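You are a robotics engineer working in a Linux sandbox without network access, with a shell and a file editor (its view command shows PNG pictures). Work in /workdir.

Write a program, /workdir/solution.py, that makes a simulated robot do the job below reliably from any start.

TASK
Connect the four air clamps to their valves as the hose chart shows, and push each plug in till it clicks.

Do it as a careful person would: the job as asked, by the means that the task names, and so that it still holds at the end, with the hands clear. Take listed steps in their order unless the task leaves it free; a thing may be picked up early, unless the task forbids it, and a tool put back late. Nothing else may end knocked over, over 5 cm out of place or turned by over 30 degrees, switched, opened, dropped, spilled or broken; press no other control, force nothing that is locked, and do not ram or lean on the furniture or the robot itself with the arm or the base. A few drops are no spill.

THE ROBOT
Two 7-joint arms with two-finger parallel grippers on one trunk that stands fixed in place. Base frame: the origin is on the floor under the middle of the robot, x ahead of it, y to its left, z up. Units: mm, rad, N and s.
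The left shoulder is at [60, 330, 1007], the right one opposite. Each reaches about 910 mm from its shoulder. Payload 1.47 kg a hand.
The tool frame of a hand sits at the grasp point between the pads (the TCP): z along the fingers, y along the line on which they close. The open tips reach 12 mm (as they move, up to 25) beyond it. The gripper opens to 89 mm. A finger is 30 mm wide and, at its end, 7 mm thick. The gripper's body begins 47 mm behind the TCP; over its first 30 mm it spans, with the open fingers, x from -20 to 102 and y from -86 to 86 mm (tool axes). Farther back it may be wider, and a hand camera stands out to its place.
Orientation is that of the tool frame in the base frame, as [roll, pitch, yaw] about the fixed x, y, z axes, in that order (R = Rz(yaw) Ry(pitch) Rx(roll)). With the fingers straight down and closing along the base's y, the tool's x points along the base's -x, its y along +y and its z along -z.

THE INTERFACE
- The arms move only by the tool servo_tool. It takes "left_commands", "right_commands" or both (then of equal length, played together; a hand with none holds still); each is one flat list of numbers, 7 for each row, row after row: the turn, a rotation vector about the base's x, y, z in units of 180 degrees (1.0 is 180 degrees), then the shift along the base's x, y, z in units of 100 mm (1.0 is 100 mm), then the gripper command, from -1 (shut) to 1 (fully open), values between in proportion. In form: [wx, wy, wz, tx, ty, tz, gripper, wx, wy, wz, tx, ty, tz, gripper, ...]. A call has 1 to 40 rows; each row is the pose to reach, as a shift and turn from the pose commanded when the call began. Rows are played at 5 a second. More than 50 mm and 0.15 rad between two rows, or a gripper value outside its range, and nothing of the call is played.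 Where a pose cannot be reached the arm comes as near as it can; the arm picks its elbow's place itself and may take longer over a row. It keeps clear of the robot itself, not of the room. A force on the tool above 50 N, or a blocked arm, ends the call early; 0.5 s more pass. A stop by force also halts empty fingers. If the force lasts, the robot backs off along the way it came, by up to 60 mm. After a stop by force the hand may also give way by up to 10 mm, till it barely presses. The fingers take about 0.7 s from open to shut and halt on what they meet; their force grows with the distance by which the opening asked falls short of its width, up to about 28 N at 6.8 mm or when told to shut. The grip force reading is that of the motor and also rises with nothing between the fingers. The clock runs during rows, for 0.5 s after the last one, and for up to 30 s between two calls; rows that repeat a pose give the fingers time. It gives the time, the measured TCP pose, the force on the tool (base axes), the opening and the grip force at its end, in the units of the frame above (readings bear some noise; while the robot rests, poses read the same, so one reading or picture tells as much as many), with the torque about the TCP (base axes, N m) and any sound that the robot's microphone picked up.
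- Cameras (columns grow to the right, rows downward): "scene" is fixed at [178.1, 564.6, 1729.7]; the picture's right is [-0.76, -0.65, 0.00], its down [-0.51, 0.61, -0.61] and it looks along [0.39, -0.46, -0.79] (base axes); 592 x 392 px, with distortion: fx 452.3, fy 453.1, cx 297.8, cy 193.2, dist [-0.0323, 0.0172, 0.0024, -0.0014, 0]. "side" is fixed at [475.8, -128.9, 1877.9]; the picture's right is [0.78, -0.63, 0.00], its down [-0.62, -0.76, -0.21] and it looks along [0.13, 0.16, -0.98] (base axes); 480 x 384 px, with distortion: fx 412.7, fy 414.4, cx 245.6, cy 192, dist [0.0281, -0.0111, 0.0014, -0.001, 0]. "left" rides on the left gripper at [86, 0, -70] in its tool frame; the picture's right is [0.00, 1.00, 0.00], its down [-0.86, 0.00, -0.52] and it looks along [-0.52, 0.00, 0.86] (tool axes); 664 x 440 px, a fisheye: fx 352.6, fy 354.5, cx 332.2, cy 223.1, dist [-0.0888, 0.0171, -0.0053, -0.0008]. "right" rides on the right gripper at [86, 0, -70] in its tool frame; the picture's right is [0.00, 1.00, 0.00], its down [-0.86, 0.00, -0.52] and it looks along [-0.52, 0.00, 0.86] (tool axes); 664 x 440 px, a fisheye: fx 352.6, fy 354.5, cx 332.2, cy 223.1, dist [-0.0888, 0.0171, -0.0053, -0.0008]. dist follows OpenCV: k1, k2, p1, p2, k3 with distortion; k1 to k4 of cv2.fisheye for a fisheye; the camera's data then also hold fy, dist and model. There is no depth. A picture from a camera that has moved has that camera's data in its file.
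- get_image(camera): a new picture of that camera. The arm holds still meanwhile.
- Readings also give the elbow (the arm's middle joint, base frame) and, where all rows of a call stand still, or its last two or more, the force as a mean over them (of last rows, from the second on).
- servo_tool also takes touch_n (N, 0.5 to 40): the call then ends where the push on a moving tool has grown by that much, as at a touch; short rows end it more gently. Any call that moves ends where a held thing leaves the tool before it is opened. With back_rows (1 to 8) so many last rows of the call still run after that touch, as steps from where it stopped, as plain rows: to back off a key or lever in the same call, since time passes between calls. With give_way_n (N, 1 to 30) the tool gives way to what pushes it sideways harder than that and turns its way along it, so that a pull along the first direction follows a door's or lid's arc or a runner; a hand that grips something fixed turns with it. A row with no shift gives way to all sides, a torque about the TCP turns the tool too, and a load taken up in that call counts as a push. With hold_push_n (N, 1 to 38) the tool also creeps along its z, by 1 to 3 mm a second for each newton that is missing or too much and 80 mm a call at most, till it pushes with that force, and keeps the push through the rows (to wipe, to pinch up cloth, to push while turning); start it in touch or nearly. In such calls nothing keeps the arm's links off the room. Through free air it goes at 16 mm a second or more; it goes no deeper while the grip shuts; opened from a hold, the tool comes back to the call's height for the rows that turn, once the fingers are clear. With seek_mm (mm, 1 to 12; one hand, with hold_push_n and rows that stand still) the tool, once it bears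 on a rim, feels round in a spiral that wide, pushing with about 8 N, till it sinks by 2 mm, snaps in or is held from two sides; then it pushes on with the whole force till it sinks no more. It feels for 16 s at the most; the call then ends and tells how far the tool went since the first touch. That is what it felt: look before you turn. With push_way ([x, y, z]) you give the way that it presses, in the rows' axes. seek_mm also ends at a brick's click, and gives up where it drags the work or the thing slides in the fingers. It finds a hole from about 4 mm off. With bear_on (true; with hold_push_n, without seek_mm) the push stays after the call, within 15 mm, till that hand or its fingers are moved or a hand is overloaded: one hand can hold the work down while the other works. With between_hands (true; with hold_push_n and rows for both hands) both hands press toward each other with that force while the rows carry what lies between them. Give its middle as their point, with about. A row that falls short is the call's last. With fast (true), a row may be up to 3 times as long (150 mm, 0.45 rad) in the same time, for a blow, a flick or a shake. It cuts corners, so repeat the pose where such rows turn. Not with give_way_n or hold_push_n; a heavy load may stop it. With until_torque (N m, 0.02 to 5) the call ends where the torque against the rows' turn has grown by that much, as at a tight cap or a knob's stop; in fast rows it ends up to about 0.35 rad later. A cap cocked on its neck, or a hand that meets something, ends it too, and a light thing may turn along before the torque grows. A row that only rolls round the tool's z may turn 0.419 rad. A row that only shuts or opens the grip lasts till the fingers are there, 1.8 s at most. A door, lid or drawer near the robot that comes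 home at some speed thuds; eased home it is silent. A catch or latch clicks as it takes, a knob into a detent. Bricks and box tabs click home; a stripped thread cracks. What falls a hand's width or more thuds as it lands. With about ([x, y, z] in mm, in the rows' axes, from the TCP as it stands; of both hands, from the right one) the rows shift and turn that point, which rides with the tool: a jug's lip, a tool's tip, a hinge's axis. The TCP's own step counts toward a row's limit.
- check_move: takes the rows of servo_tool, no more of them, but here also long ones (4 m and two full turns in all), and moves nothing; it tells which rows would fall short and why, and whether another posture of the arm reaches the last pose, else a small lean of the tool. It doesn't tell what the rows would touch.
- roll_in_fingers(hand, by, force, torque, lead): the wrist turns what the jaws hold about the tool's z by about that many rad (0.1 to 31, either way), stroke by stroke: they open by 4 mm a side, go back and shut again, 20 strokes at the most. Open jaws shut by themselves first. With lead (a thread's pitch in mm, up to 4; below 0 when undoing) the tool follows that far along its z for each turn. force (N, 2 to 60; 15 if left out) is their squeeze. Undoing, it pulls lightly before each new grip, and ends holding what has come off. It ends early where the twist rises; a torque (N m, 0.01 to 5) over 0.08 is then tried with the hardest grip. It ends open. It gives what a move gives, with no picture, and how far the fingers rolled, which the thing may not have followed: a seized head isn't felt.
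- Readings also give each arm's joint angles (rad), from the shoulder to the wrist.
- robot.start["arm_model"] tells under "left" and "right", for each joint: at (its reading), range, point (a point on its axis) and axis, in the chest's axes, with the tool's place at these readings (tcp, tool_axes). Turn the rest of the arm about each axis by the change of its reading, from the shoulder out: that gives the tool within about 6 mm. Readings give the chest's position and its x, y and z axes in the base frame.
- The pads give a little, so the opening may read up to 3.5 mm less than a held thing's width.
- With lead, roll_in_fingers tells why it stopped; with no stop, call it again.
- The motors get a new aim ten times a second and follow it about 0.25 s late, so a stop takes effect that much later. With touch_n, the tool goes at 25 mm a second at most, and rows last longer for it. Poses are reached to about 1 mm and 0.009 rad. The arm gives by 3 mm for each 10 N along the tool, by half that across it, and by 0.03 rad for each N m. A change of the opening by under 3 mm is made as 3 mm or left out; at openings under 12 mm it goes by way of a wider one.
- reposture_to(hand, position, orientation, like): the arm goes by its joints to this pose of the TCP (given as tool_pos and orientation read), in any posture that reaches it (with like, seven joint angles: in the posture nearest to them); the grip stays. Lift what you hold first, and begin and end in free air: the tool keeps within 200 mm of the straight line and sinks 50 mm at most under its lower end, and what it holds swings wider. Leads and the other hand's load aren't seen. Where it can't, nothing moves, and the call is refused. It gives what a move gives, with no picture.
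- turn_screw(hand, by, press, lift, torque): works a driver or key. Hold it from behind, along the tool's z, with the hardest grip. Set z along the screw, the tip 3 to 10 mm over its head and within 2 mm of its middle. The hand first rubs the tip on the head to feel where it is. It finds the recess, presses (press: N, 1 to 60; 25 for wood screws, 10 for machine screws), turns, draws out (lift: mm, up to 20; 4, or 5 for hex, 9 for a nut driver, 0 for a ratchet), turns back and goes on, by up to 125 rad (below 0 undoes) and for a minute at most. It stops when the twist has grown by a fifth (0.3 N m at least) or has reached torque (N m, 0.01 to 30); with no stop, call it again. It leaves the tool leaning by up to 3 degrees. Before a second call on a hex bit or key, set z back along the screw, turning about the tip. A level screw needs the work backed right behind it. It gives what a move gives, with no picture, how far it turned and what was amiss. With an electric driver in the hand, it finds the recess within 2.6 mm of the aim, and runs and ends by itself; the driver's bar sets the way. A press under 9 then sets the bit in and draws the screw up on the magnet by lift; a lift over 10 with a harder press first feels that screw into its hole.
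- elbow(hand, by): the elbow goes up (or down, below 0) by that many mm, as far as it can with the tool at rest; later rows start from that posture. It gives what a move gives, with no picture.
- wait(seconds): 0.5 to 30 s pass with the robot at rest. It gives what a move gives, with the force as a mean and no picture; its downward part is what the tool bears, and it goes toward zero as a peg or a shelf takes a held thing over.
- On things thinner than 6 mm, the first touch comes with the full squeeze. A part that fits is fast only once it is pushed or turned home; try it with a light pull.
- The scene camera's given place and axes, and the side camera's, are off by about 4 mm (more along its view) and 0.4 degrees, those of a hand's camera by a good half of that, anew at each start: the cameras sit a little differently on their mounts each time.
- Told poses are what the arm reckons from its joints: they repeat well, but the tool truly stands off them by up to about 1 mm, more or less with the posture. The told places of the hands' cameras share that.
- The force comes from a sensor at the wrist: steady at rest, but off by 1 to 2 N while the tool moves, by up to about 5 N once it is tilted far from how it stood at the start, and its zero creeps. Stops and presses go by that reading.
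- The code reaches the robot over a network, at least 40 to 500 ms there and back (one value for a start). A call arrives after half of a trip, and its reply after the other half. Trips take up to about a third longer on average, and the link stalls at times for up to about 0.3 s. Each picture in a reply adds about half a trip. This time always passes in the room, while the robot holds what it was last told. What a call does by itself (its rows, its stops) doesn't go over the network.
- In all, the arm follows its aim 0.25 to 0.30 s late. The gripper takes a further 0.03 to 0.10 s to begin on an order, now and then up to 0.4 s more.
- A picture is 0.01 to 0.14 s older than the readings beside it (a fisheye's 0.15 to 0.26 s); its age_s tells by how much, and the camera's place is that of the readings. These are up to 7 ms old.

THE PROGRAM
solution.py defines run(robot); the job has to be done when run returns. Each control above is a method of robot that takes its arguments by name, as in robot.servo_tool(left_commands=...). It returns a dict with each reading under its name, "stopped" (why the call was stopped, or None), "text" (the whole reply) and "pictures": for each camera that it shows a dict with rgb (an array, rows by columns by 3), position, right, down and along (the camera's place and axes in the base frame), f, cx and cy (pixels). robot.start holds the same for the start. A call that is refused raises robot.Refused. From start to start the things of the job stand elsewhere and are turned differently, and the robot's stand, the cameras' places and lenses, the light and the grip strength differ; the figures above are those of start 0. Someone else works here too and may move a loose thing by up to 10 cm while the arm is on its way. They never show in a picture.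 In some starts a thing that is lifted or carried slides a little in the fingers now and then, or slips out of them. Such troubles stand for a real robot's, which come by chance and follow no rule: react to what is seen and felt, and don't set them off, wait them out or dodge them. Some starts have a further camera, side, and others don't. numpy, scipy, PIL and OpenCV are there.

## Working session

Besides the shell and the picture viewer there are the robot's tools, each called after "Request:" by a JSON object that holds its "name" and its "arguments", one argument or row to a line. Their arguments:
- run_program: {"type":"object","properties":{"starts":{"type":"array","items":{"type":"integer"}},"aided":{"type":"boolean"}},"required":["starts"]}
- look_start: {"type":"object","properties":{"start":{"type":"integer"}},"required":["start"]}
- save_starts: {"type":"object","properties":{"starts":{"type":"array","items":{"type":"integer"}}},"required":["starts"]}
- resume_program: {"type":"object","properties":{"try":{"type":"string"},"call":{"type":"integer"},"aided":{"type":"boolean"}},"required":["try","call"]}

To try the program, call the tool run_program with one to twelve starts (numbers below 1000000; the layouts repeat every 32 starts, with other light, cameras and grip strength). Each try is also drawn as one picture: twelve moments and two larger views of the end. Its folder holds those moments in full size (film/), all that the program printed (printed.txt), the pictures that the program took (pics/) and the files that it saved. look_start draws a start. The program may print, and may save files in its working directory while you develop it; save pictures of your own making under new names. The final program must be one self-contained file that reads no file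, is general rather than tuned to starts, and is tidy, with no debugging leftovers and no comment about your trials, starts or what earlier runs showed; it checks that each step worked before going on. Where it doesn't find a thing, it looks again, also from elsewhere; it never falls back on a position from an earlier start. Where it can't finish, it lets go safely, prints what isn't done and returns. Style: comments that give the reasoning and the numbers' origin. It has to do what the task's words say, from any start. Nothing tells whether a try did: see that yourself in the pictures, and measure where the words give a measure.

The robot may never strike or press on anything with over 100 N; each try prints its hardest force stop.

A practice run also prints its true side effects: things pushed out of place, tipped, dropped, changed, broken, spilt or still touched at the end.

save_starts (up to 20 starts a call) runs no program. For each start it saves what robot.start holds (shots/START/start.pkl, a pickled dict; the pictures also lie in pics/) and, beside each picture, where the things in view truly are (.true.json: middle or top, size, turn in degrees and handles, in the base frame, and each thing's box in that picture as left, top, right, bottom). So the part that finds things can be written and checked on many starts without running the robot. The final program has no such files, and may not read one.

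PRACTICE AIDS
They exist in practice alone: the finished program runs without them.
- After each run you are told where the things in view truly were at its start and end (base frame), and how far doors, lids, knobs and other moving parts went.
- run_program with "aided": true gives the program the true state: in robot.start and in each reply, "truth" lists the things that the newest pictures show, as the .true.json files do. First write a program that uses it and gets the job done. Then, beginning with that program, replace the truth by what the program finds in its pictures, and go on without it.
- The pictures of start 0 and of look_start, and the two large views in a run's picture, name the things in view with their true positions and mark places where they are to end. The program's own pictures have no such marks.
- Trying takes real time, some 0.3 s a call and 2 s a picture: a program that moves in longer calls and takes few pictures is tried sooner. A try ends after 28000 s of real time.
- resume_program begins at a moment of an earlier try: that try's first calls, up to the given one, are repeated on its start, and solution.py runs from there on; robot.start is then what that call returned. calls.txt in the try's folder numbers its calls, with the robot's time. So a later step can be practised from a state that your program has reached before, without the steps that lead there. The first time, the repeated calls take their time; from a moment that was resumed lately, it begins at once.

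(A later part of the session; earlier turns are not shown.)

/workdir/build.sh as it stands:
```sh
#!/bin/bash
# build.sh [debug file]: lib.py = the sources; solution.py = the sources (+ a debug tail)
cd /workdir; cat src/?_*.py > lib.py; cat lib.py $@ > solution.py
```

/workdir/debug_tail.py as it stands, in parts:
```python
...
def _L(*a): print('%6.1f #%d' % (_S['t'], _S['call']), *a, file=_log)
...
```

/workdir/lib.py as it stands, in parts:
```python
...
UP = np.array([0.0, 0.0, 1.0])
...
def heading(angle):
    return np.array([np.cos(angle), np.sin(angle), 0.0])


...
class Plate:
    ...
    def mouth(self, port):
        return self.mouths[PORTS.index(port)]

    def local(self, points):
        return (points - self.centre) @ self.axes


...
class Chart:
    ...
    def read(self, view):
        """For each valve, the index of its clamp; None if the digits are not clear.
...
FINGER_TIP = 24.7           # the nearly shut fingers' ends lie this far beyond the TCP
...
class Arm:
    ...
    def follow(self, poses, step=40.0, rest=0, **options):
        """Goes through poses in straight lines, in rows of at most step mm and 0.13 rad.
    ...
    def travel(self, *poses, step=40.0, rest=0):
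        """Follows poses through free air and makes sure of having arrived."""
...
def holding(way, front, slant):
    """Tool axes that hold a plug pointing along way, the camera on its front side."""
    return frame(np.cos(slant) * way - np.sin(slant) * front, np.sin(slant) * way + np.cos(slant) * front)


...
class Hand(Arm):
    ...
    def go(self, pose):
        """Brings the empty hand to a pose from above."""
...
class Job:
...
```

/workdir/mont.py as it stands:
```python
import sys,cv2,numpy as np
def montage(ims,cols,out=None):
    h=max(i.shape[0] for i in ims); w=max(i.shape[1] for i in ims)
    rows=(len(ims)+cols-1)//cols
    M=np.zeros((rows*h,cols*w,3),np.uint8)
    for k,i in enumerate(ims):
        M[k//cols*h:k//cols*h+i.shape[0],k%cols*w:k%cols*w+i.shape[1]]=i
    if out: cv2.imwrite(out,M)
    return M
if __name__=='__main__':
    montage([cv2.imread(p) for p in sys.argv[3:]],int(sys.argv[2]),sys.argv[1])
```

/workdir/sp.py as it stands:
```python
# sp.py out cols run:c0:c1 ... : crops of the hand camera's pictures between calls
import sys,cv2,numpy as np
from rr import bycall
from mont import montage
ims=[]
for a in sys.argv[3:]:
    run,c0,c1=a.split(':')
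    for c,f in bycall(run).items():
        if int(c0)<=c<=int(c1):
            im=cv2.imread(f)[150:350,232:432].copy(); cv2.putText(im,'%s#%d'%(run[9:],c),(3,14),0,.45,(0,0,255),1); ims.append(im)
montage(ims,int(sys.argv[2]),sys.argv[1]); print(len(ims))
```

Request:
{"name": "run_program", "arguments": {
  "starts": [3,5,7,9,12,14,33,38,43,51],
  "aided": true
}}

```text
start 3: the program ran to its end; ended at 1126 s after 796 calls; force stops 3, the hardest at 50 N; side effects: none; picture: runs/025_start3/film.png
truly, at the start (base frame, mm): blue hose middle [580.0, 359.0, 743.0]; blue hose plug middle [589.0, 252.0, 746.0], turned 85.0 degrees; blue hose plug middle [551.0, 256.0, 746.0], turned 84.0 degrees; yellow hose middle [560.0, -381.0, 743.0]; yellow hose plug middle [617.0, -290.0, 746.0], turned 68.0 degrees; yellow hose plug middle [581.0, -276.0, 746.0], turned 68.0 degrees; blue hose middle [705.0, -355.0, 743.0]; blue hose plug middle [701.0, -248.0, 746.0], turned 102.0 degrees; blue hose plug middle [664.0, -256.0, 746.0], turned 102.0 degrees; yellow hose middle [653.0, 314.0, 743.0]; yellow hose plug middle [686.0, 212.0, 746.0], turned 97.0 degrees; yellow hose plug middle [648.0, 207.0, 746.0], turned 97.0 degrees; blue hose middle [787.0, 343.0, 743.0]; blue hose plug middle [778.0, 237.0, 746.0], turned -106.0 degrees; blue hose plug middle [738.0, 246.0, 746.0], turned 2.0 degrees; yellow hose middle [764.0, -397.0, 743.0]
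truly, at the end (base frame, mm): blue hose middle [702.0, 46.0, 825.0]; blue hose plug middle [625.0, 118.0, 806.0], turned -171.0 degrees; blue hose plug middle [711.0, -42.0, 807.0], turned 128.0 degrees; yellow hose middle [691.0, -88.0, 813.0]; yellow hose plug middle [624.0, -159.0, 807.0], turned -8.0 degrees; yellow hose plug middle [712.0, 2.0, 807.0], turned 50.0 degrees; blue hose middle [700.0, -59.0, 821.0]; blue hose plug middle [624.0, -122.0, 807.0], turned -7.0 degrees; blue hose plug middle [712.0, 38.0, 806.0], turned 54.0 degrees; yellow hose middle [679.0, -3.0, 811.0]; yellow hose plug middle [624.0, 82.0, 807.0], turned -175.0 degrees; yellow hose plug middle [712.0, -78.0, 806.0], turned 127.0 degrees; blue hose middle [787.0, 343.0, 743.0]; blue hose plug middle [778.0, 237.0, 746.0], turned -106.0 degrees; blue hose plug middle [738.0, 246.0, 746.0], turned 2.0 degrees; yellow hose middle [699.0, -81.0, 869.0]
trying again: the right arm fell short of a pose (stopped in row 3 (right hand): the force on the tool passed its limit at 50 N (the readings are from after the stop); the commanded pose is now the measured one)
trying again: the right arm fell short of a pose (stopped in row 3 (right hand): the force on the tool passed its limit at 50 N (the readings are from after the stop); the commanded pose is now the measured one)
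trying again: the right arm was refused a posture (it found no way there; nothing moved)
trying again: the right arm was refused a posture (it found no way there; nothing moved)
trying again: the right arm was refused a posture (it found no way there; nothing moved)
trying again: the right arm was refused a posture (it found no way there; nothing moved)
trying again: the right arm was refused a posture (it found no way there; nothing moved)
trying again: the right arm was refused a posture (it found no way there; nothing moved)
trying again: the right arm was refused a posture (it found no way there; nothing moved)
trying again: the right arm was refused a posture (it found no way there; nothing moved)
not parked: the right arm was refused a posture (it found no way there; nothing moved)
not done: no plug in the blue port of clamp 2
not done: no plug in the yellow port of clamp 2
not done: no plug in the blue port of valve 1
not done: no plug in the yellow port of valve 1
end t=1125 real=1316 calls=796

start 5: the program ran to its end; ended at 1251 s after 879 calls; force stops 0; side effects: none; picture: runs/025_start5/film.png
truly, at the start (base frame, mm): blue hose middle [610.0, 324.0, 743.0]; blue hose plug middle [617.0, 217.0, 746.0], turned 84.0 degrees; blue hose plug middle [580.0, 222.0, 746.0], turned 83.0 degrees; yellow hose middle [518.0, -333.0, 743.0]; yellow hose plug middle [558.0, -234.0, 746.0], turned 78.0 degrees; yellow hose plug middle [521.0, -226.0, 746.0], turned 78.0 degrees; blue hose middle [657.0, -397.0, 743.0]; blue hose plug middle [682.0, -294.0, 746.0], turned 87.0 degrees; blue hose plug middle [644.0, -291.0, 746.0], turned 86.0 degrees; yellow hose middle [755.0, 219.0, 743.0]; yellow hose plug middle [825.0, 138.0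, 746.0], turned 101.0 degrees; yellow hose plug middle [792.0, 119.0, 746.0], turned 82.0 degrees; blue hose middle [717.0, 321.0, 744.0]; blue hose plug middle [756.0, 222.0, 746.0], turned -78.0 degrees; blue hose plug middle [723.0, 214.0, 746.0], turned -80.0 degrees; yellow hose middle [770.0, -346.0, 743.0]
truly, at the end (base frame, mm): blue hose middle [676.0, 48.0, 826.0]; blue hose plug middle [624.0, 118.0, 806.0], turned -170.0 degrees; blue hose plug middle [712.0, -42.0, 806.0], turned 154.0 degrees; yellow hose middle [668.0, -75.0, 816.0]; yellow hose plug middle [624.0, -158.0, 806.0], turned 27.0 degrees; yellow hose plug middle [712.0, 2.0, 806.0], turned 26.0 degrees; blue hose middle [707.0, -55.0, 817.0]; blue hose plug middle [625.0, -122.0, 806.0], turned -8.0 degrees; blue hose plug middle [712.0, 38.0, 806.0], turned 56.0 degrees; yellow hose middle [703.0, 17.0, 815.0]; yellow hose plug middle [624.0, 82.0, 807.0], turned -146.0 degrees; yellow hose plug middle [712.0, -78.0, 806.0], turned 155.0 degrees; blue hose middle [683.0, 102.0, 885.0]; blue hose plug middle [625.0, 38.0, 806.0], turned -86.0 degrees; blue hose plug middle [711.0, 117.0, 807.0], turned 14.0 degrees; yellow hose middle [691.0, -101.0, 892.0]
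end t=1251 real=1487 calls=879

start 7: the program ran to its end; ended at 1084 s after 788 calls; force stops 0; side effects: none; picture: runs/025_start7/film.png
truly, at the start (base frame, mm): blue hose middle [527.0, 230.0, 743.0]; blue hose plug middle [567.0, 130.0, 746.0], turned 102.0 degrees; blue hose plug middle [529.0, 122.0, 746.0], turned 101.0 degrees; yellow hose middle [604.0, -479.0, 745.0]; yellow hose plug middle [565.0, -377.0, 746.0], turned 30.0 degrees; yellow hose plug middle [551.0, -392.0, 746.0], turned 45.0 degrees; blue hose middle [646.0, -488.0, 743.0]; blue hose plug middle [675.0, -387.0, 746.0], turned 77.0 degrees; blue hose plug middle [646.0, -381.0, 746.0], turned 91.0 degrees; yellow hose middle [710.0, 254.0, 743.0]; yellow hose plug middle [704.0, 147.0, 746.0], turned 76.0 degrees; yellow hose plug middle [667.0, 155.0, 746.0], turned 76.0 degrees; blue hose middle [773.0, 209.0, 743.0]; blue hose plug middle [782.0, 102.0, 746.0], turned 84.0 degrees; blue hose plug middle [744.0, 106.0, 746.0], turned 84.0 degrees; yellow hose middle [705.0, -495.0, 743.0]
truly, at the end (base frame, mm): blue hose middle [682.0, 86.0, 778.0]; blue hose plug middle [625.0, 19.0, 809.0], turned -145.0 degrees; blue hose plug middle [655.0, 176.0, 746.0], turned -61.0 degrees; yellow hose middle [604.0, -479.0, 745.0]; yellow hose plug middle [565.0, -377.0, 746.0], turned 30.0 degrees; yellow hose plug middle [551.0, -392.0, 746.0], turned 45.0 degrees; blue hose middle [646.0, -488.0, 743.0]; blue hose plug middle [675.0, -387.0, 746.0], turned 77.0 degrees; blue hose plug middle [646.0, -381.0, 746.0], turned 91.0 degrees; yellow hose middle [644.0, 66.0, 768.0]; yellow hose plug middle [585.0, -33.0, 759.0], turned -148.0 degrees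; yellow hose plug middle [641.0, 210.0, 747.0], turned -50.0 degrees; blue hose middle [773.0, 209.0, 743.0]; blue hose plug middle [782.0, 102.0, 746.0], turned 84.0 degrees; blue hose plug middle [744.0, 106.0, 746.0], turned 76.0 degrees; yellow hose middle [705.0, -495.0, 743.0]
trying again: the fingers shut to 0.0 mm, which is not the plug alone
trying again: the plug did not go in
trying again: the fingers shut to 0.0 mm, which is not the plug alone
trying again: the fingers shut to 0.0 mm, which is not the plug alone
trying again: the fingers shut to 0.0 mm, which is not the plug alone
trying again: the fingers shut to 2.9 mm, which is not the plug alone
trying again: the fingers shut to 3.6 mm, which is not the plug alone
not done: no plug in the yellow port of clamp 1
not done: no plug in the blue port of clamp 2
not done: no plug in the yellow port of clamp 2
not done: no plug in the blue port of clamp 3
not done: no plug in the yellow port of clamp 3
not done: no plug in the blue port of clamp 4
not done: no plug in the yellow port of clamp 4
not done: no plug in the blue port of valve 1
not done: no plug in the yellow port of valve 1
not done: no plug in the blue port of valve 2
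not done: no plug in the yellow port of valve 2
not done: no plug in the blue port of valve 3
not done: no plug in the yellow port of valve 3
not done: no plug in the blue port of valve 4
not done: no plug in the yellow port of valve 4
end t=1084 real=1294 calls=788

start 9: the program ran to its end; ended at 462 s after 341 calls; force stops 0; side effects: none; picture: runs/025_start9/film.png
truly, at the start (base frame, mm): blue hose middle [624.0, 305.0, 743.0]; blue hose plug middle [623.0, 198.0, 746.0], turned 110.0 degrees; blue hose plug middle [586.0, 205.0, 746.0], turned 79.0 degrees; yellow hose middle [566.0, -338.0, 743.0]; yellow hose plug middle [625.0, -249.0, 746.0], turned 66.0 degrees; yellow hose plug middle [591.0, -233.0, 746.0], turned 66.0 degrees; blue hose middle [681.0, -363.0, 743.0]; blue hose plug middle [700.0, -258.0, 746.0], turned 98.0 degrees; blue hose plug middle [662.0, -258.0, 746.0], turned 75.0 degrees; yellow hose middle [663.0, 366.0, 744.0]; yellow hose plug middle [673.0, 260.0, 746.0], turned -121.0 degrees; yellow hose plug middle [644.0, 266.0, 746.0], turned -107.0 degrees; blue hose middle [737.0, 301.0, 743.0]; blue hose plug middle [769.0, 198.0, 746.0], turned 109.0 degrees; blue hose plug middle [731.0, 194.0, 746.0], turned 63.0 degrees; yellow hose middle [814.0, -280.0, 743.0]
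truly, at the end (base frame, mm): blue hose middle [626.0, 305.0, 743.0]; blue hose plug middle [623.0, 199.0, 746.0], turned 58.0 degrees; blue hose plug middle [586.0, 205.0, 746.0], turned 72.0 degrees; yellow hose middle [566.0, -338.0, 743.0]; yellow hose plug middle [625.0, -249.0, 746.0], turned 66.0 degrees; yellow hose plug middle [591.0, -233.0, 746.0], turned 66.0 degrees; blue hose middle [681.0, -363.0, 743.0]; blue hose plug middle [700.0, -258.0, 746.0], turned 98.0 degrees; blue hose plug middle [662.0, -258.0, 746.0], turned 75.0 degrees; yellow hose middle [637.0, 180.0, 783.0]; yellow hose plug middle [624.0, 82.0, 807.0], turned 34.0 degrees; yellow hose plug middle [621.0, 288.0, 746.0], turned 93.0 degrees; blue hose middle [737.0, 301.0, 743.0]; blue hose plug middle [769.0, 198.0, 746.0], turned 109.0 degrees; blue hose plug middle [731.0, 194.0, 746.0], turned 61.0 degrees; yellow hose middle [814.0, -280.0, 743.0]
trying again: the fingers shut to 0.0 mm, which is not the plug alone
trying again: the fingers shut to 0.0 mm, which is not the plug alone
trying again: the fingers shut to 0.0 mm, which is not the plug alone
trying again: the fingers shut to 0.0 mm, which is not the plug alone
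trying again: the fingers shut to 0.0 mm, which is not the plug alone
not done: no plug in the blue port of clamp 1
not done: no plug in the blue port of clamp 2
not done: no plug in the yellow port of clamp 2
not done: no plug in the blue port of clamp 3
not done: no plug in the yellow port of clamp 3
not done: no plug in the blue port of clamp 4
not done: no plug in the yellow port of clamp 4
not done: no plug in the blue port of valve 1
not done: no plug in the yellow port of valve 1
not done: no plug in the blue port of valve 2
not done: no plug in the yellow port of valve 2
not done: no plug in the blue port of valve 3
not done: no plug in the yellow port of valve 3
not done: no plug in the blue port of valve 4
not done: no plug in the yellow port of valve 4
end t=462 real=407 calls=341

start 12: the program ran to its end; ended at 772 s after 537 calls; force stops 1, the hardest at 50 N; side effects: none; picture: runs/025_start12/film.png
truly, at the start (base frame, mm): blue hose middle [641.0, 351.0, 743.0]; blue hose plug middle [625.0, 245.0, 746.0], turned 73.0 degrees; blue hose plug middle [589.0, 257.0, 746.0], turned 64.0 degrees; yellow hose middle [539.0, -370.0, 743.0]; yellow hose plug middle [604.0, -284.0, 746.0], turned 63.0 degrees; yellow hose plug middle [570.0, -267.0, 746.0], turned 63.0 degrees; blue hose middle [723.0, -386.0, 743.0]; blue hose plug middle [698.0, -281.0, 746.0], turned 114.0 degrees; blue hose plug middle [663.0, -297.0, 746.0], turned 113.0 degrees; yellow hose middle [707.0, 352.0, 743.0]; yellow hose plug middle [706.0, 245.0, 746.0], turned 52.0 degrees; yellow hose plug middle [669.0, 252.0, 746.0], turned 37.0 degrees; blue hose middle [803.0, 208.0, 743.0]; blue hose plug middle [834.0, 103.0, 746.0], turned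 97.0 degrees; blue hose plug middle [797.0, 108.0, 746.0], turned 73.0 degrees; yellow hose middle [760.0, -220.0, 743.0]
truly, at the end (base frame, mm): blue hose middle [643.0, 351.0, 743.0]; blue hose plug middle [624.0, 246.0, 746.0], turned 53.0 degrees; blue hose plug middle [589.0, 257.0, 746.0], turned 85.0 degrees; yellow hose middle [539.0, -370.0, 743.0]; yellow hose plug middle [604.0, -284.0, 746.0], turned 63.0 degrees; yellow hose plug middle [570.0, -267.0, 746.0], turned 63.0 degrees; blue hose middle [723.0, -386.0, 743.0]; blue hose plug middle [698.0, -281.0, 746.0], turned 114.0 degrees; blue hose plug middle [663.0, -297.0, 746.0], turned 113.0 degrees; yellow hose middle [675.0, -34.0, 800.0]; yellow hose plug middle [625.0, 82.0, 806.0], turned 155.0 degrees; yellow hose plug middle [752.0, -88.0, 749.0], turned 175.0 degrees; blue hose middle [803.0, 208.0, 743.0]; blue hose plug middle [834.0, 103.0, 746.0], turned 97.0 degrees; blue hose plug middle [797.0, 108.0, 746.0], turned 73.0 degrees; yellow hose middle [760.0, -220.0, 743.0]
trying again: the fingers shut to 0.0 mm, which is not the plug alone
trying again: the left arm fell short of a pose (None)
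trying again: the fingers shut to 0.0 mm, which is not the plug alone
trying again: the left arm fell short of a pose (None)
trying again: the fingers shut to 0.0 mm, which is not the plug alone
not done: no plug in the blue port of clamp 1
not done: no plug in the blue port of clamp 2
not done: no plug in the yellow port of clamp 2
not done: no plug in the blue port of clamp 3
not done: no plug in the yellow port of clamp 3
not done: no plug in the blue port of clamp 4
not done: no plug in the yellow port of clamp 4
not done: no plug in the blue port of valve 1
not done: no plug in the yellow port of valve 1
not done: no plug in the blue port of valve 2
not done: no plug in the yellow port of valve 2
not done: no plug in the blue port of valve 3
not done: no plug in the yellow port of valve 3
not done: no plug in the blue port of valve 4
not done: no plug in the yellow port of valve 4
end t=772 real=900 calls=537

start 14: the program ran to its end; ended at 782 s after 517 calls; force stops 1, the hardest at 50 N; side effects: none; picture: runs/025_start14/film.png
truly, at the start (base frame, mm): blue hose middle [557.0, 338.0, 743.0]; blue hose plug middle [584.0, 234.0, 746.0], turned 94.0 degrees; blue hose plug middle [546.0, 231.0, 746.0], turned 94.0 degrees; yellow hose middle [592.0, -373.0, 743.0]; yellow hose plug middle [626.0, -271.0, 746.0], turned 81.0 degrees; yellow hose plug middle [588.0, -266.0, 746.0], turned 81.0 degrees; blue hose middle [684.0, -337.0, 743.0]; blue hose plug middle [706.0, -232.0, 746.0], turned 77.0 degrees; blue hose plug middle [668.0, -232.0, 746.0], turned 47.0 degrees; yellow hose middle [654.0, 327.0, 743.0]; yellow hose plug middle [686.0, 224.0, 746.0], turned 96.0 degrees; yellow hose plug middle [648.0, 220.0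, 746.0], turned 97.0 degrees; blue hose middle [782.0, 299.0, 743.0]; blue hose plug middle [767.0, 193.0, 746.0], turned 107.0 degrees; blue hose plug middle [731.0, 205.0, 746.0], turned 46.0 degrees; yellow hose middle [736.0, -400.0, 743.0]
truly, at the end (base frame, mm): blue hose middle [557.0, 337.0, 743.0]; blue hose plug middle [584.0, 234.0, 746.0], turned 107.0 degrees; blue hose plug middle [546.0, 230.0, 746.0], turned 83.0 degrees; yellow hose middle [592.0, -373.0, 743.0]; yellow hose plug middle [626.0, -271.0, 746.0], turned 81.0 degrees; yellow hose plug middle [588.0, -266.0, 746.0], turned 81.0 degrees; blue hose middle [684.0, -337.0, 743.0]; blue hose plug middle [706.0, -232.0, 746.0], turned 77.0 degrees; blue hose plug middle [668.0, -232.0, 746.0], turned 47.0 degrees; yellow hose middle [680.0, 133.0, 780.0]; yellow hose plug middle [625.0, 82.0, 806.0], turned -145.0 degrees; yellow hose plug middle [672.0, 237.0, 746.0], turned -87.0 degrees; blue hose middle [782.0, 300.0, 743.0]; blue hose plug middle [767.0, 193.0, 746.0], turned 100.0 degrees; blue hose plug middle [729.0, 208.0, 746.0], turned 80.0 degrees; yellow hose middle [736.0, -400.0, 743.0]
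trying again: the fingers shut to 0.0 mm, which is not the plug alone
trying again: the fingers shut to 0.0 mm, which is not the plug alone
trying again: the fingers shut to 0.0 mm, which is not the plug alone
trying again: the fingers shut to 0.0 mm, which is not the plug alone
not done: no plug in the blue port of clamp 1
not done: no plug in the blue port of clamp 2
not done: no plug in the yellow port of clamp 2
not done: no plug in the blue port of clamp 3
not done: no plug in the yellow port of clamp 3
not done: no plug in the blue port of clamp 4
not done: no plug in the yellow port of clamp 4
not done: no plug in the blue port of valve 1
not done: no plug in the yellow port of valve 1
not done: no plug in the blue port of valve 2
not done: no plug in the yellow port of valve 2
not done: no plug in the blue port of valve 3
not done: no plug in the yellow port of valve 3
not done: no plug in the blue port of valve 4
not done: no plug in the yellow port of valve 4
end t=782 real=850 calls=517

start 33: the program ran to its end; ended at 781 s after 496 calls; force stops 0; side effects: none; picture: runs/025_start33/film.png
truly, at the start (base frame, mm): blue hose middle [573.0, 264.0, 743.0]; blue hose plug middle [569.0, 157.0, 746.0], turned 78.0 degrees; blue hose plug middle [532.0, 165.0, 746.0], turned 78.0 degrees; yellow hose middle [608.0, -430.0, 743.0]; yellow hose plug middle [610.0, -323.0, 746.0], turned 99.0 degrees; yellow hose plug middle [572.0, -329.0, 746.0], turned 99.0 degrees; blue hose middle [730.0, -320.0, 746.0]; blue hose plug middle [806.0, -245.0, 746.0], turned 47.0 degrees; blue hose plug middle [768.0, -242.0, 746.0], turned 160.0 degrees; yellow hose middle [696.0, 273.0, 743.0]; yellow hose plug middle [699.0, 166.0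, 746.0], turned 81.0 degrees; yellow hose plug middle [661.0, 172.0, 746.0], turned 81.0 degrees; blue hose middle [761.0, 257.0, 743.0]; blue hose plug middle [770.0, 150.0, 746.0], turned 85.0 degrees; blue hose plug middle [732.0, 153.0, 746.0], turned 84.0 degrees; yellow hose middle [745.0, -435.0, 743.0]
truly, at the end (base frame, mm): blue hose middle [574.0, 263.0, 743.0]; blue hose plug middle [569.0, 157.0, 746.0], turned 99.0 degrees; blue hose plug middle [532.0, 164.0, 746.0], turned 79.0 degrees; yellow hose middle [608.0, -430.0, 743.0]; yellow hose plug middle [610.0, -323.0, 746.0], turned 99.0 degrees; yellow hose plug middle [572.0, -329.0, 746.0], turned 99.0 degrees; blue hose middle [730.0, -320.0, 746.0]; blue hose plug middle [806.0, -245.0, 746.0], turned 47.0 degrees; blue hose plug middle [768.0, -242.0, 746.0], turned 160.0 degrees; yellow hose middle [725.0, -5.0, 795.0]; yellow hose plug middle [625.0, 32.0, 806.0], turned -145.0 degrees; yellow hose plug middle [760.0, 26.0, 748.0], turned -76.0 degrees; blue hose middle [761.0, 257.0, 743.0]; blue hose plug middle [770.0, 150.0, 746.0], turned 85.0 degrees; blue hose plug middle [732.0, 153.0, 746.0], turned 84.0 degrees; yellow hose middle [745.0, -435.0, 743.0]
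trying again: the fingers shut to 0.0 mm, which is not the plug alone
trying again: the fingers shut to 0.0 mm, which is not the plug alone
trying again: the fingers shut to 0.0 mm, which is not the plug alone
trying again: the fingers shut to 0.0 mm, which is not the plug alone
trying again: the fingers shut to 0.0 mm, which is not one hose
not done: no plug in the blue port of clamp 1
not done: no plug in the blue port of clamp 2
not done: no plug in the yellow port of clamp 2
not done: no plug in the blue port of clamp 3
not done: no plug in the yellow port of clamp 3
not done: no plug in the blue port of clamp 4
not done: no plug in the yellow port of clamp 4
not done: no plug in the blue port of valve 1
not done: no plug in the yellow port of valve 1
not done: no plug in the blue port of valve 2
not done: no plug in the yellow port of valve 2
not done: no plug in the blue port of valve 3
not done: no plug in the yellow port of valve 3
not done: no plug in the blue port of valve 4
not done: no plug in the yellow port of valve 4
end t=780 real=846 calls=496

start 38: the program ran to its end; ended at 1506 s after 944 calls; force stops 0; side effects: none; picture: runs/025_start38/film.png
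truly, at the start (base frame, mm): blue hose middle [580.0, 416.0, 743.0]; blue hose plug middle [607.0, 312.0, 746.0], turned 94.0 degrees; blue hose plug middle [569.0, 309.0, 746.0], turned 94.0 degrees; yellow hose middle [614.0, -338.0, 744.0]; yellow hose plug middle [598.0, -235.0, 746.0], turned -166.0 degrees; yellow hose plug middle [562.0, -242.0, 746.0], turned 175.0 degrees; blue hose middle [674.0, -369.0, 745.0]; blue hose plug middle [688.0, -261.0, 746.0], turned -46.0 degrees; blue hose plug middle [666.0, -268.0, 746.0], turned -88.0 degrees; yellow hose middle [698.0, 351.0, 743.0]; yellow hose plug middle [694.0, 244.0, 746.0], turned 77.0 degrees; yellow hose plug middle [657.0, 253.0, 746.0], turned 77.0 degrees; blue hose middle [865.0, 275.0, 743.0]; blue hose plug middle [849.0, 169.0, 746.0], turned 141.0 degrees; blue hose plug middle [814.0, 181.0, 746.0], turned 145.0 degrees; yellow hose middle [713.0, -356.0, 744.0]
truly, at the end (base frame, mm): blue hose middle [697.0, 97.0, 829.0]; blue hose plug middle [624.0, 168.0, 807.0], turned -176.0 degrees; blue hose plug middle [712.0, 8.0, 806.0], turned 123.0 degrees; yellow hose middle [694.0, -38.0, 816.0]; yellow hose plug middle [625.0, -108.0, 806.0], turned -8.0 degrees; yellow hose plug middle [712.0, 52.0, 806.0], turned -34.0 degrees; blue hose middle [577.0, -420.0, 744.0]; blue hose plug middle [668.0, -359.0, 747.0], turned -150.0 degrees; blue hose plug middle [647.0, -354.0, 746.0], turned 2.0 degrees; yellow hose middle [627.0, 183.0, 802.0]; yellow hose plug middle [569.0, 287.0, 751.0], turned 159.0 degrees; yellow hose plug middle [625.0, 132.0, 806.0], turned 95.0 degrees; blue hose middle [719.0, 218.0, 777.0]; blue hose plug middle [713.0, 169.0, 808.0], turned 155.0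 degrees; blue hose plug middle [646.0, 334.0, 746.0], turned 30.0 degrees; yellow hose middle [671.0, -352.0, 745.0]
trying again: the fingers shut to 0.0 mm, which is not the plug alone
trying again: the fingers shut to 3.1 mm, which is not the plug alone
trying again: the plug is no longer there
trying again: the plug is no longer there
trying again: the plug is no longer there
not done: no plug in the blue port of clamp 2
not done: no plug in the yellow port of clamp 2
not done: no plug in the blue port of clamp 3
not done: no plug in the yellow port of clamp 3
not done: no plug in the yellow port of valve 1
not done: no plug in the yellow port of valve 3
not done: no plug in the blue port of valve 4
not done: no plug in the yellow port of valve 4
end t=1506 real=1833 calls=944

start 43: the program ran to its end; ended at 832 s after 571 calls; force stops 1, the hardest at 50 N; side effects: none; picture: runs/025_start43/film.png
truly, at the start (base frame, mm): blue hose middle [642.0, 199.0, 743.0]; blue hose plug middle [621.0, 94.0, 746.0], turned 69.0 degrees; blue hose plug middle [586.0, 108.0, 746.0], turned 68.0 degrees; yellow hose middle [608.0, -489.0, 744.0]; yellow hose plug middle [626.0, -387.0, 746.0], turned -56.0 degrees; yellow hose plug middle [589.0, -379.0, 746.0], turned 50.0 degrees; blue hose middle [660.0, -509.0, 745.0]; blue hose plug middle [701.0, -406.0, 746.0], turned 141.0 degrees; blue hose plug middle [662.0, -406.0, 746.0], turned -9.0 degrees; yellow hose middle [777.0, 88.0, 743.0]; yellow hose plug middle [822.0, -4.0, 746.0], turned 110.0 degrees; yellow hose plug middle [785.0, -15.0, 746.0], turned 32.0 degrees; blue hose middle [769.0, 279.0, 743.0]; blue hose plug middle [761.0, 172.0, 746.0], turned 91.0 degrees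; blue hose plug middle [724.0, 181.0, 746.0], turned 75.0 degrees; yellow hose middle [747.0, -438.0, 744.0]
truly, at the end (base frame, mm): blue hose middle [690.0, 83.0, 780.0]; blue hose plug middle [625.0, 18.0, 806.0], turned -145.0 degrees; blue hose plug middle [661.0, 166.0, 746.0], turned -51.0 degrees; yellow hose middle [608.0, -489.0, 744.0]; yellow hose plug middle [626.0, -387.0, 746.0], turned -56.0 degrees; yellow hose plug middle [589.0, -379.0, 746.0], turned 50.0 degrees; blue hose middle [660.0, -509.0, 745.0]; blue hose plug middle [701.0, -406.0, 746.0], turned 141.0 degrees; blue hose plug middle [662.0, -406.0, 746.0], turned -9.0 degrees; yellow hose middle [777.0, 88.0, 743.0]; yellow hose plug middle [822.0, -4.0, 746.0], turned 108.0 degrees; yellow hose plug middle [786.0, -16.0, 746.0], turned 86.0 degrees; blue hose middle [769.0, 279.0, 743.0]; blue hose plug middle [761.0, 172.0, 746.0], turned 78.0 degrees; blue hose plug middle [724.0, 181.0, 746.0], turned 37.0 degrees; yellow hose middle [747.0, -438.0, 744.0]
trying again: the fingers shut to 0.0 mm, which is not the plug alone
trying again: the left arm was refused a posture (it found no way there; nothing moved)
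trying again: the fingers shut to 0.0 mm, which is not the plug alone
trying again: the fingers shut to 0.0 mm, which is not the plug alone
not done: no plug in the yellow port of clamp 1
not done: no plug in the blue port of clamp 2
not done: no plug in the yellow port of clamp 2
not done: no plug in the blue port of clamp 3
not done: no plug in the yellow port of clamp 3
not done: no plug in the blue port of clamp 4
not done: no plug in the yellow port of clamp 4
not done: no plug in the blue port of valve 1
not done: no plug in the yellow port of valve 1
not done: no plug in the blue port of valve 2
not done: no plug in the yellow port of valve 2
not done: no plug in the blue port of valve 3
not done: no plug in the yellow port of valve 3
not done: no plug in the blue port of valve 4
not done: no plug in the yellow port of valve 4
end t=832 real=939 calls=571

start 51: the program ran to its end; ended at 954 s after 646 calls; force stops 1, the hardest at 50 N; side effects: none; picture: runs/025_start51/film.png
truly, at the start (base frame, mm): blue hose middle [558.0, 295.0, 743.0]; blue hose plug middle [586.0, 191.0, 746.0], turned 95.0 degrees; blue hose plug middle [548.0, 188.0, 746.0], turned 94.0 degrees; yellow hose middle [549.0, -361.0, 743.0]; yellow hose plug middle [579.0, -258.0, 746.0], turned 83.0 degrees; yellow hose plug middle [541.0, -254.0, 746.0], turned 84.0 degrees; blue hose middle [740.0, -229.0, 745.0]; blue hose plug middle [814.0, -155.0, 746.0], turned 131.0 degrees; blue hose plug middle [776.0, -156.0, 746.0], turned 173.0 degrees; yellow hose middle [813.0, 241.0, 743.0]; yellow hose plug middle [815.0, 132.0, 746.0], turned 74.0 degrees; yellow hose plug middle [778.0, 141.0, 746.0], turned 69.0 degrees; blue hose middle [704.0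, 310.0, 743.0]; blue hose plug middle [717.0, 204.0, 746.0], turned 87.0 degrees; blue hose plug middle [679.0, 206.0, 746.0], turned 86.0 degrees; yellow hose middle [733.0, -407.0, 743.0]
truly, at the end (base frame, mm): blue hose middle [693.0, 48.0, 820.0]; blue hose plug middle [625.0, 118.0, 806.0], turned -164.0 degrees; blue hose plug middle [712.0, -42.0, 806.0], turned 127.0 degrees; yellow hose middle [549.0, -361.0, 743.0]; yellow hose plug middle [579.0, -258.0, 746.0], turned 83.0 degrees; yellow hose plug middle [541.0, -254.0, 746.0], turned 84.0 degrees; blue hose middle [740.0, -229.0, 745.0]; blue hose plug middle [814.0, -155.0, 746.0], turned 131.0 degrees; blue hose plug middle [776.0, -156.0, 746.0], turned 173.0 degrees; yellow hose middle [692.0, 276.0, 746.0]; yellow hose plug middle [600.0, 197.0, 746.0], turned -157.0 degrees; yellow hose plug middle [746.0, 162.0, 746.0], turned -110.0 degrees; blue hose middle [713.0, 311.0, 743.0]; blue hose plug middle [716.0, 206.0, 746.0], turned 56.0 degrees; blue hose plug middle [675.0, 208.0, 746.0], turned 75.0 degrees; yellow hose middle [733.0, -407.0, 743.0]
trying again: the fingers shut to 0.0 mm, which is not the plug alone
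trying again: the fingers shut to 0.0 mm, which is not the plug alone
trying again: the fingers shut to 0.0 mm, which is not the plug alone
trying again: the left arm fell short of a pose (None)
not done: no plug in the blue port of clamp 2
not done: no plug in the yellow port of clamp 2
not done: no plug in the blue port of clamp 3
not done: no plug in the yellow port of clamp 3
not done: no plug in the blue port of clamp 4
not done: no plug in the yellow port of clamp 4
not done: no plug in the blue port of valve 1
not done: no plug in the yellow port of valve 1
not done: no plug in the blue port of valve 2
not done: no plug in the yellow port of valve 2
not done: no plug in the yellow port of valve 3
not done: no plug in the blue port of valve 4
not done: no plug in the yellow port of valve 4
end t=954 real=1133 calls=646
```

```bash
cd /workdir && for s in 9 33 14; do echo == $s; python3 lg.py 025_start$s | cut -c1-170; done; grep -B12 -m1 "! pick" runs/025_start9/log.txt | cut -c1-170
```

```text
== 9

  61 #49 B l >C1y rg y(671,271,-82|0.82) 
 137 #108 F l c0.49 y(694,322,85|0.83) V3y- TOW
 168 #125 F l >V3y [pop#157] z y(685,288,128|0.69)  CHK(1,-0.4)
 253 #185 F l c0.63 y(741,77,110|0.49) V3y- UNPLUG [pop#190] >C1y CHK(1,-0.6)
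 323 #234 F l !the fingers shut to 0.0 mm, which is not the plug alone
 438 #324 F l !the fingers shut to 0.0 mm, which is not the plug alone !lug in the blue port of clamp 1 !lug in the blue port of clamp 2 !lug in the yellow port of clamp 
== 33

  79 #51 B l >C1y rg y(701,176,-100|0.77) 
 165 #110 F l >V3y -0.7/-0 rg !the fingers shut to 0.0 mm, which is not the plug alone
 245 #160 F l fe=None UNPLUG [pop#166] >C1y CHK(1,-0.7)
 328 #211 F l >V3y -0.7/0 rg !the fingers shut to 0.0 mm, which is not the plug alone
 410 #262 F l fe=None UNPLUG [pop#268] >C1y CHK(1,-0.7)
 493 #314 F l >V3y x -0.7/2 rg !the fingers shut to 0.0 mm, which is not the plug alone
 585 #374 F l fe=None UNPLUG [pop#380] >C1y CHK(1,-0.7)
 669 #425 F l >V3y x -0.7/-0 rg !the fingers shut to 0.0 mm, which is not the plug alone
 760 #485 F l c0.52 u179 y(771,8,-151|0.85) V3y- TOW !the fingers shut to 0.0 mm, which is not one hose !lug in the blue port of clamp 1 !lug in the blue port of clamp 2 
== 14

  70 #49 B l >C1y rg y(684,235,-84|0.82) 
 151 #106 F l >V3y -0.9/-1 rg !the fingers shut to 0.0 mm, which is not the plug alone
 226 #154 F l fe=None UNPLUG [pop#160] >C1y CHK(1,-0.6)
 302 #204 F l t17 >V3y -2.7/-25 -1.9/-2 rg !the fingers shut to 0.0 mm, which is not the plug alone
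 378 #253 F l fe=None UNPLUG [pop#259] >C1y CHK(1,-0.3)
 458 #304 F l >V3y x x [force#354] -1.2/-0 rg !the fingers shut to 0.0 mm, which is not the plug alone
 556 #375 F l fe=None UNPLUG [pop#381] >C1y CHK(1,-0.6)
 634 #425 F l >V3y -1.4/-1 rg !the fingers shut to 0.0 mm, which is not the plug alone
 708 #471 F l fe=None UNPLUG [pop#477] >C1y CHK(1,-0.6) !lug in the blue port of clamp 1 !lug in the blue port of clamp 2 !lug in the yellow port of clamp 2 !lug in the b
 322.9 #234 clutter 0.02 u 345
 322.9 #234 > pick 
 326.3 #235     repos 0 [626.1 265.  955.6] F [ 0.1 -0.7  0.4] w 88.7 q [ 0.4  0.5 -0.3  1.5  0.1  1.3 -0.1]   
 327.7 #236     servo 4 [626.5 264.5 833.9] F [ 0.4 -0.8  0.4] w 88.7 q [ 0.4  0.6 -0.3  1.6  0.2  1.1 -0.1]   
 328.8 #238 plugs (y(631,294,173|0.67))
 330.0 #239     servo 2 [633.7 323.7 833.3] F [ 0.1 -0.7  0.6] w 88.7 q [ 0.3  0.6 -0.3  1.6  0.2  1.1 -0.2]   
 331.1 #241 plugs (y(631,294,174|0.85))
 331.1 #241 < inspect  = y(631,294,173|0.84)
 332.7 #242     servo 4 [629.4 293.1 780. ] F [ 0.  -0.5  0.6] w 20.3 q [ 0.3  0.7 -0.3  1.7  0.2  0.9 -0.2]   
 335.2 #243     servo 12 [629.5 294.3 769.9] F [ 0.  -0.5  0.7] w 20.3 q [ 0.3  0.7 -0.3  1.7  0.2  0.9 -0.2] stopped in row 9 (left hand): the force on the tool changed 
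 336.0 #244     servo 1 [628.9 293.3 771. ] F [ 0.2 -0.6  0.3] w 20.3 q [ 0.3  0.7 -0.3  1.7  0.2  0.9 -0.2]   
 337.2 #245     servo 2 [630.8 294.1 775.5] F [0.7 0.  6.6] w 0.0 q [ 0.3  0.7 -0.3  1.7  0.2  0.9 -0.2]   
 337.2 #245 ! pick the fingers shut to 0.0 mm, which is not the plug alone
```

```bash
cd /workdir && awk '{c=substr($2,2)+0} c>=117 && c<=160' runs/025_start33/log.txt | cut -c1-125 | head -60; python3 sp.py v/a.png 6 025_start33:112:160
```

```text
 173.5 #117 plugs (y(655,228,114|0.84))
 173.5 #117 < inspect  = y(655,228,113|0.73)
 175.5 #118     servo 4 [654.4 229.9 780. ] F [ 0.2  0.  -0.1] w 20.4 q [ 0.4  0.7 -0.3  1.6  0.1  0.9 -1. ]   
 178.6 #119     servo 12 [654.8 229.7 766.6] F [ 0.6 -0.2  0.3] w 20.4 q [ 0.4  0.8 -0.2  1.6  0.1  0.9 -1. ] stopped in row 
 179.6 #120     servo 1 [654.7 230.  767.5] F [0.  0.  0.1] w 20.4 q [ 0.4  0.8 -0.2  1.6  0.1  0.9 -1. ]   
 181.0 #121     servo 2 [655.4 229.9 769.3] F [0.4 0.3 3.3] w 12.0 q [ 0.4  0.7 -0.2  1.6  0.1  0.9 -1. ]   
 181.0 #121 < pick  = G[y(655,228,113|0.73) 84]
 181.0 #121 errand V3y front 185 slant 84
 188.2 #122     servo 32 [ 688.3 -131.   844.9] F [-0.2  0.   0.7] w 12.0 q [ 1.6  1.7 -1.4  1.4 -0.2  0.2  1.9]   
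 189.4 #124 < sight = -1.9/-22.2
 196.0 #125     servo 27 [ 690.1 -130.3  824.1] F [-0.2  0.1  0.6] w 12.0 q [ 1.5  1.7 -1.4  1.4 -0.2  0.3  1.9]   
 196.9 #126     servo 1 [ 688.6 -131.2  825.8] F [0.2 0.  0.8] w 12.0 q [ 1.5  1.7 -1.4  1.4 -0.2  0.2  1.9]   
 198.3 #127     servo 3 [ 690.1 -130.8  825.2] F [0.  0.2 0.8] w 12.0 q [ 1.5  1.7 -1.4  1.4 -0.2  0.2  1.9]   
 199.3 #128     servo 1 [ 690.1 -130.8  823.9] F [0.1 0.5 1. ] w 12.0 q [ 1.5  1.7 -1.4  1.4 -0.2  0.2  1.9]   
 200.3 #129     servo 1 [ 689.5 -130.9  823.1] F [-0.4  0.6  3.3] w 11.6 q [ 1.5  1.7 -1.4  1.4 -0.2  0.2  1.9]   
 201.5 #130     servo 2 [ 689.3 -131.2  822. ] F [ 3.  -0.6  6.4] w 11.6 q [ 1.5  1.7 -1.4  1.4 -0.2  0.2  1.9]   
 202.7 #131     servo 2 [ 689.5 -131.2  821.7] F [ 1.6 -1.1  8.8] w 11.6 q [ 1.5  1.7 -1.4  1.4 -0.2  0.2  1.9]   
 203.9 #132     servo 2 [ 689.8 -131.   821.1] F [ 1.4 -0.7 12. ] w 11.6 q [ 1.5  1.7 -1.4  1.4 -0.2  0.2  1.9]   
 203.9 #132 < seat  = [0.  0.2 0.8]
 205.1 #133     servo 2 [ 689.9 -131.1  820.7] F [ 2.5 -1.9 14.7] w 11.6 q [ 1.5  1.7 -1.4  1.4 -0.2  0.2  1.9]   
 206.2 #134     servo 2 [ 689.9 -130.9  820. ] F [ 2.   0.3 20.8] w 11.6 q [ 1.5  1.7 -1.4  1.4 -0.2  0.2  1.9]   
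 207.4 #135     servo 2 [ 689.8 -130.9  819.7] F [ 1.3  0.3 23.6] w 11.6 q [ 1.5  1.7 -1.4  1.4 -0.2  0.2  1.9]   
 208.7 #136     servo 2 [ 689.7 -130.9  819.5] F [ 3.3  0.5 25.7] w 11.6 q [ 1.5  1.7 -1.4  1.4 -0.2  0.2  1.9]   
 209.8 #137     servo 2 [ 689.6 -131.1  819.1] F [ 2.  -1.5 29.3] w 11.6 q [ 1.5  1.7 -1.4  1.4 -0.2  0.2  1.9]   
 211.0 #138     servo 2 [ 689.5 -131.   818.7] F [ 4.6  0.4 30.2] w 11.6 q [ 1.5  1.7 -1.4  1.4 -0.2  0.2  1.9]   
 212.2 #139     servo 2 [ 689.4 -131.   818.5] F [ 1.   1.2 32.6] w 11.2 q [ 1.5  1.7 -1.4  1.4 -0.2  0.2  1.9]   
 215.2 #140     servo 11 [ 689.  -131.1  819. ] F [-6.3  3.5  6.3] w 11.2 q [ 1.5  1.7 -1.4  1.4 -0.2  0.2  1.9]   
 216.4 #141     servo 2 [ 689.1 -131.1  821.1] F [-8.5  3.   2.6] w 11.2 q [ 1.5  1.7 -1.4  1.4 -0.2  0.3  1.9]   
 217.4 #142     servo 1 [ 688.6 -131.4  821.7] F [-5.4  2.1  1.2] w 11.2 q [ 1.5  1.7 -1.4  1.4 -0.2  0.3  1.9]   
 218.5 #143     servo 1 [ 688.5 -131.3  822.2] F [-3.   1.1  1.7] w 11.2 q [ 1.5  1.7 -1.4  1.4 -0.2  0.3  1.9]   
 219.7 #145 < sight = -0.7/-0.5
 219.7 #145 > regrip 
 221.5 #146     servo 2 [ 690.3 -130.8  823.7] F [0.  0.2 0.7] w 19.2 q [ 1.5  1.8 -1.4  1.4 -0.2  0.3  1.9]   
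 223.1 #147     servo 4 [ 699.  -131.5  820.8] F [-2.5 -0.2  4.9] w 19.2 q [ 1.5  1.7 -1.4  1.3 -0.2  0.2  1.9]   
 224.5 #148     servo 2 [ 699.  -131.3  820.8] F [-1.2 -1.3  5. ] w 0.0 q [ 1.5  1.7 -1.4  1.3 -0.2  0.2  1.9]   
 224.5 #148 ! regrip the fingers shut to 0.0 mm, which is not the plug alone
 224.5 #148 ! press_home the fingers shut to 0.0 mm, which is not the plug alone
 224.5 #148 ! bring the fingers shut to 0.0 mm, which is not the plug alone
 224.5 #148 ! finish the fingers shut to 0.0 mm, which is not the plug alone
 224.5 #148 PRINT trying again: the fingers shut to 0.0 mm, which is not the plug alone
 226.3 #149     servo 2 [ 699.  -131.3  820.7] F [0.2 0.3 1. ] w 20.0 q [ 1.5  1.7 -1.4  1.3 -0.2  0.2  1.9]   
 227.8 #150     servo 3 [ 700.3 -129.6  932.6] F [0.  0.4 0.7] w 20.0 q [ 1.5  1.5 -1.4  1.4 -0.2  0.2  1.7]   
 230.7 #151     repos 0 [ 236.6 -183.4 1194.5] F [-0.2  0.7  0.1] w 20.0 q [ 1.5  0.  -0.3  1.5 -0.   1.3  1.7]   
 235.6 #152     repos 0 [ 602.4  298.7 1193.9] F [-0.3  0.2  0.2] w 20.0 q [ 0.8  0.  -0.7  1.5  0.   1.3 -1.8]   
 237.2 #153     repos 0 [636.2 324.3 961.4] F [-0.3  0.1 -0.1] w 20.0 q [ 0.3  0.2 -0.4  1.9  0.3  0.9 -1.8]   
 238.1 #154     servo 1 [635.5 324.4 962. ] F [-0.4  0.3  0.2] w 20.0 q [ 0.3  0.2 -0.4  1.9  0.3  0.9 -1.8]   
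 239.7 #155     servo 2 [635.7 324.5 962.1] F [-0.3  0.2  0.5] w 88.4 q [ 0.3  0.2 -0.4  1.9  0.3  0.9 -1.8]   
 243.3 #158     servo 6 [643.9 254.8 933.8] F [ 0.1  0.8 -0.2] w 88.4 q [ 0.   0.4 -0.2  1.8  1.   1.2 -2.4]   
 244.6 #160 > finish l . (C1y V3y)
 244.6 #160 plugs (b(571,167,-103|0.90) y(872,185,-78|0.85) y(909,190,-76|0.83) b(770,159,-94|0.82) b(534,175,-104|0.81) b(73
 244.6 #160 anchor_cost y(872,185,-78|0.85) 25.0
 244.6 #160 anchor_cost y(909,190,-76|0.83) 25.0
 244.6 #160 < free_end = None
 244.6 #160 > unplug ([603.7  29.4 817.7] R) -3.05 C1y
6
```

View /workdir/v/a.png

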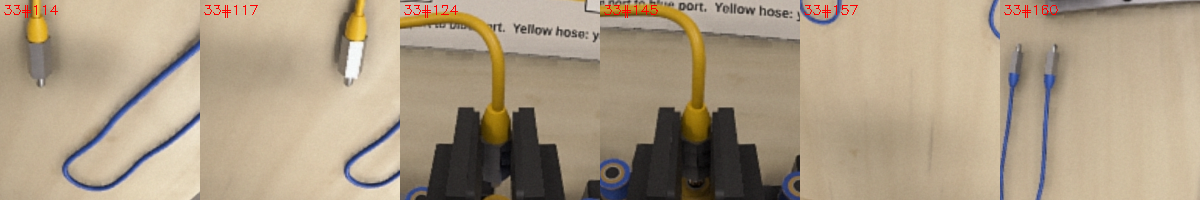

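```bash
cd /workdir && cat > t22.py <<'EOF'
import re,glob,sys,numpy as np
D={}
for run in sorted(sum([glob.glob('runs/%s_*'%a) for a in sys.argv[1:]],[])):
    L=open(run+'/log.txt').read().split('\n')
    for i,l in enumerate(L):
        if '< inspect' in l and 'servo' in L[i+4]:
            z=[float(re.search(r'\[([^\]]*)\]',L[i+k])[1].split()[2]) for k in (1,2,3,4)]
            m=re.search(r' (\d+)\]',L[i+5]); s=int(m[1]) if m else -1
            D.setdefault('fail' if s<0 else 'x' if s>80 else 'low',[]).append((z[1]-z[0]+12,z[2]-z[1],z[3]-z[2],float(re.search(r' w ([\d.]+)',L[i+4])[1])))
for k,v in D.items():
    v=np.array(v); print(k,len(v)); print(np.percentile(v,[0,5,25,50,75,95,100],axis=0).T.round(1))
EOF
python3 t22.py 018 025
python3 mkres.py 025_start33 110 1; cat > tt.py <<'EOF'


def _fin(j, hand, bench, link):
    m = hand.plate.mouth(link[1]); f = np.radians(180)
    for slant, dx in ((84, 0), (84, -15), (84, 15), (84, -30), (75, 0), (65, 0)):
        axes = holding(-UP, heading(f), np.radians(slant)) * [-1, -1, 1]
        at = lambda h: (m + [dx + 3, 0, h] - axes @ [0, 0, FINGER_TIP], axes)
        if dx == 0 and slant == 84: hand.opening = 24; hand.go(at(80))
        hand.travel(at(45)); r0 = hand.robot.wait(seconds=1)
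        hand.follow([at(-3)], 3, touch_n=5); hand.follow([(hand.pos - 3 * UP, hand.axes)]); r = hand.robot.wait(seconds=1)
        F = np.array(r['left_force']) - r0['left_force']; M = np.array(r['left_moment']) - r0['left_moment']
        _L('BODY', slant, dx, 'tip height %.1f' % ((hand.pos + hand.axes[:, 2] * FINGER_TIP) - m)[2], F, 'lever x %.0f' % (-1000 * M[1] / F[2]), 'tcp local', hand.plate.local(hand.pos))
        hand.follow([at(45)])
Job.finish = _fin
EOF
./build.sh debug_tail.py res.py tt.py
```

```text
low 115
[[-3.  -2.7 -2.3 -2.  -1.6 -0.8  0.8]
 [ 0.   0.7  0.9  1.   1.1  1.3  1.5]
 [-0.4 -0.2 -0.1  0.   0.2  0.4  1.8]
 [11.1 11.9 12.8 12.8 13.1 13.3 13.3]]
x 80
[[-2.9 -2.6 -2.2 -1.9 -1.4 -0.3  2.4]
 [-0.2  0.4  0.9  1.   1.1  1.4  1.6]
 [-0.9 -0.2 -0.1  0.   0.2  1.5  1.9]
 [11.2 11.2 12.2 12.8 12.9 13.3 13.3]]
fail 7
[[0.2 0.7 2.  2.2 4.5 6.8 6.9]
 [0.6 0.7 0.9 1.1 1.2 1.3 1.3]
 [0.8 1.  2.8 4.2 4.5 5.2 5.5]
 [0.  0.  0.  0.  1.4 3.4 3.6]]
1
```

Request:
{"name": "resume_program", "arguments": {
  "try": "025_start33",
  "call": 102
}}

```text
start 33: the program ran to its end; ended at 238 s after 47 calls; force stops 0; side effects: none; picture: runs/026_start33/film.png
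truly, at the start (base frame, mm): blue hose middle [573.0, 264.0, 743.0]; blue hose plug middle [569.0, 157.0, 746.0], turned 78.0 degrees; blue hose plug middle [532.0, 165.0, 746.0], turned 78.0 degrees; yellow hose middle [608.0, -430.0, 743.0]; yellow hose plug middle [610.0, -323.0, 746.0], turned 99.0 degrees; yellow hose plug middle [572.0, -329.0, 746.0], turned 99.0 degrees; blue hose middle [730.0, -320.0, 746.0]; blue hose plug middle [806.0, -245.0, 746.0], turned 47.0 degrees; blue hose plug middle [768.0, -242.0, 746.0], turned 160.0 degrees; yellow hose middle [696.0, 273.0, 743.0]; yellow hose plug middle [699.0, 166.0, 746.0], turned 81.0 degrees; yellow hose plug middle [661.0, 172.0, 746.0], turned 81.0 degrees; blue hose middle [761.0, 257.0, 743.0]; blue hose plug middle [770.0, 150.0, 746.0], turned 85.0 degrees; blue hose plug middle [732.0, 153.0, 746.0], turned 84.0 degrees; yellow hose middle [745.0, -435.0, 743.0]
truly, at the end (base frame, mm): blue hose middle [573.0, 264.0, 743.0]; blue hose plug middle [569.0, 157.0, 746.0], turned 78.0 degrees; blue hose plug middle [532.0, 165.0, 746.0], turned 78.0 degrees; yellow hose middle [608.0, -430.0, 743.0]; yellow hose plug middle [610.0, -323.0, 746.0], turned 99.0 degrees; yellow hose plug middle [572.0, -329.0, 746.0], turned 99.0 degrees; blue hose middle [730.0, -320.0, 746.0]; blue hose plug middle [806.0, -245.0, 746.0], turned 47.0 degrees; blue hose plug middle [768.0, -242.0, 746.0], turned 160.0 degrees; yellow hose middle [690.0, 97.0, 788.0]; yellow hose plug middle [624.0, 32.0, 807.0], turned -173.0 degrees; yellow hose plug middle [652.0, 238.0, 746.0], turned 22.0 degrees; blue hose middle [761.0, 257.0, 743.0]; blue hose plug middle [770.0, 150.0, 746.0], turned 85.0 degrees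; blue hose plug middle [732.0, 153.0, 746.0], turned 84.0 degrees; yellow hose middle [745.0, -435.0, 743.0]
end t=238 real=48 calls=47
```

```bash
cd /workdir && grep -E "BODY|PRINT tr" runs/026_start33/log.txt | cut -c1-200
```

```text
 183.9 #16 BODY 84 0 tip height 24.9 [0.1 0.9 3.5] lever x -77 tcp local [ 21.9 -58.1  27.5]
 194.3 #22 BODY 84 -15 tip height 11.4 [-0.5  0.8  4.1] lever x -56 tcp local [  6.8 -58.3  14.1]
 203.1 #28 BODY 84 15 tip height 42.8 [0.1 0.5 3.9] lever x -82 tcp local [ 37.3 -59.1  45.5]
 214.2 #34 BODY 84 -30 tip height 11.9 [ 2.  -1.1  4.7] lever x -74 tcp local [ -7.  -58.2  14.5]
 225.9 #40 BODY 75 0 tip height 6.2 [-1.1  2.   4.7] lever x -102 tcp local [ 22.8 -57.7  12.8]
 236.6 #46 BODY 65 0 tip height -4.4 [-0.4  0.1  2.9] lever x 7 tcp local [ 24.2 -58.1   6. ]
```

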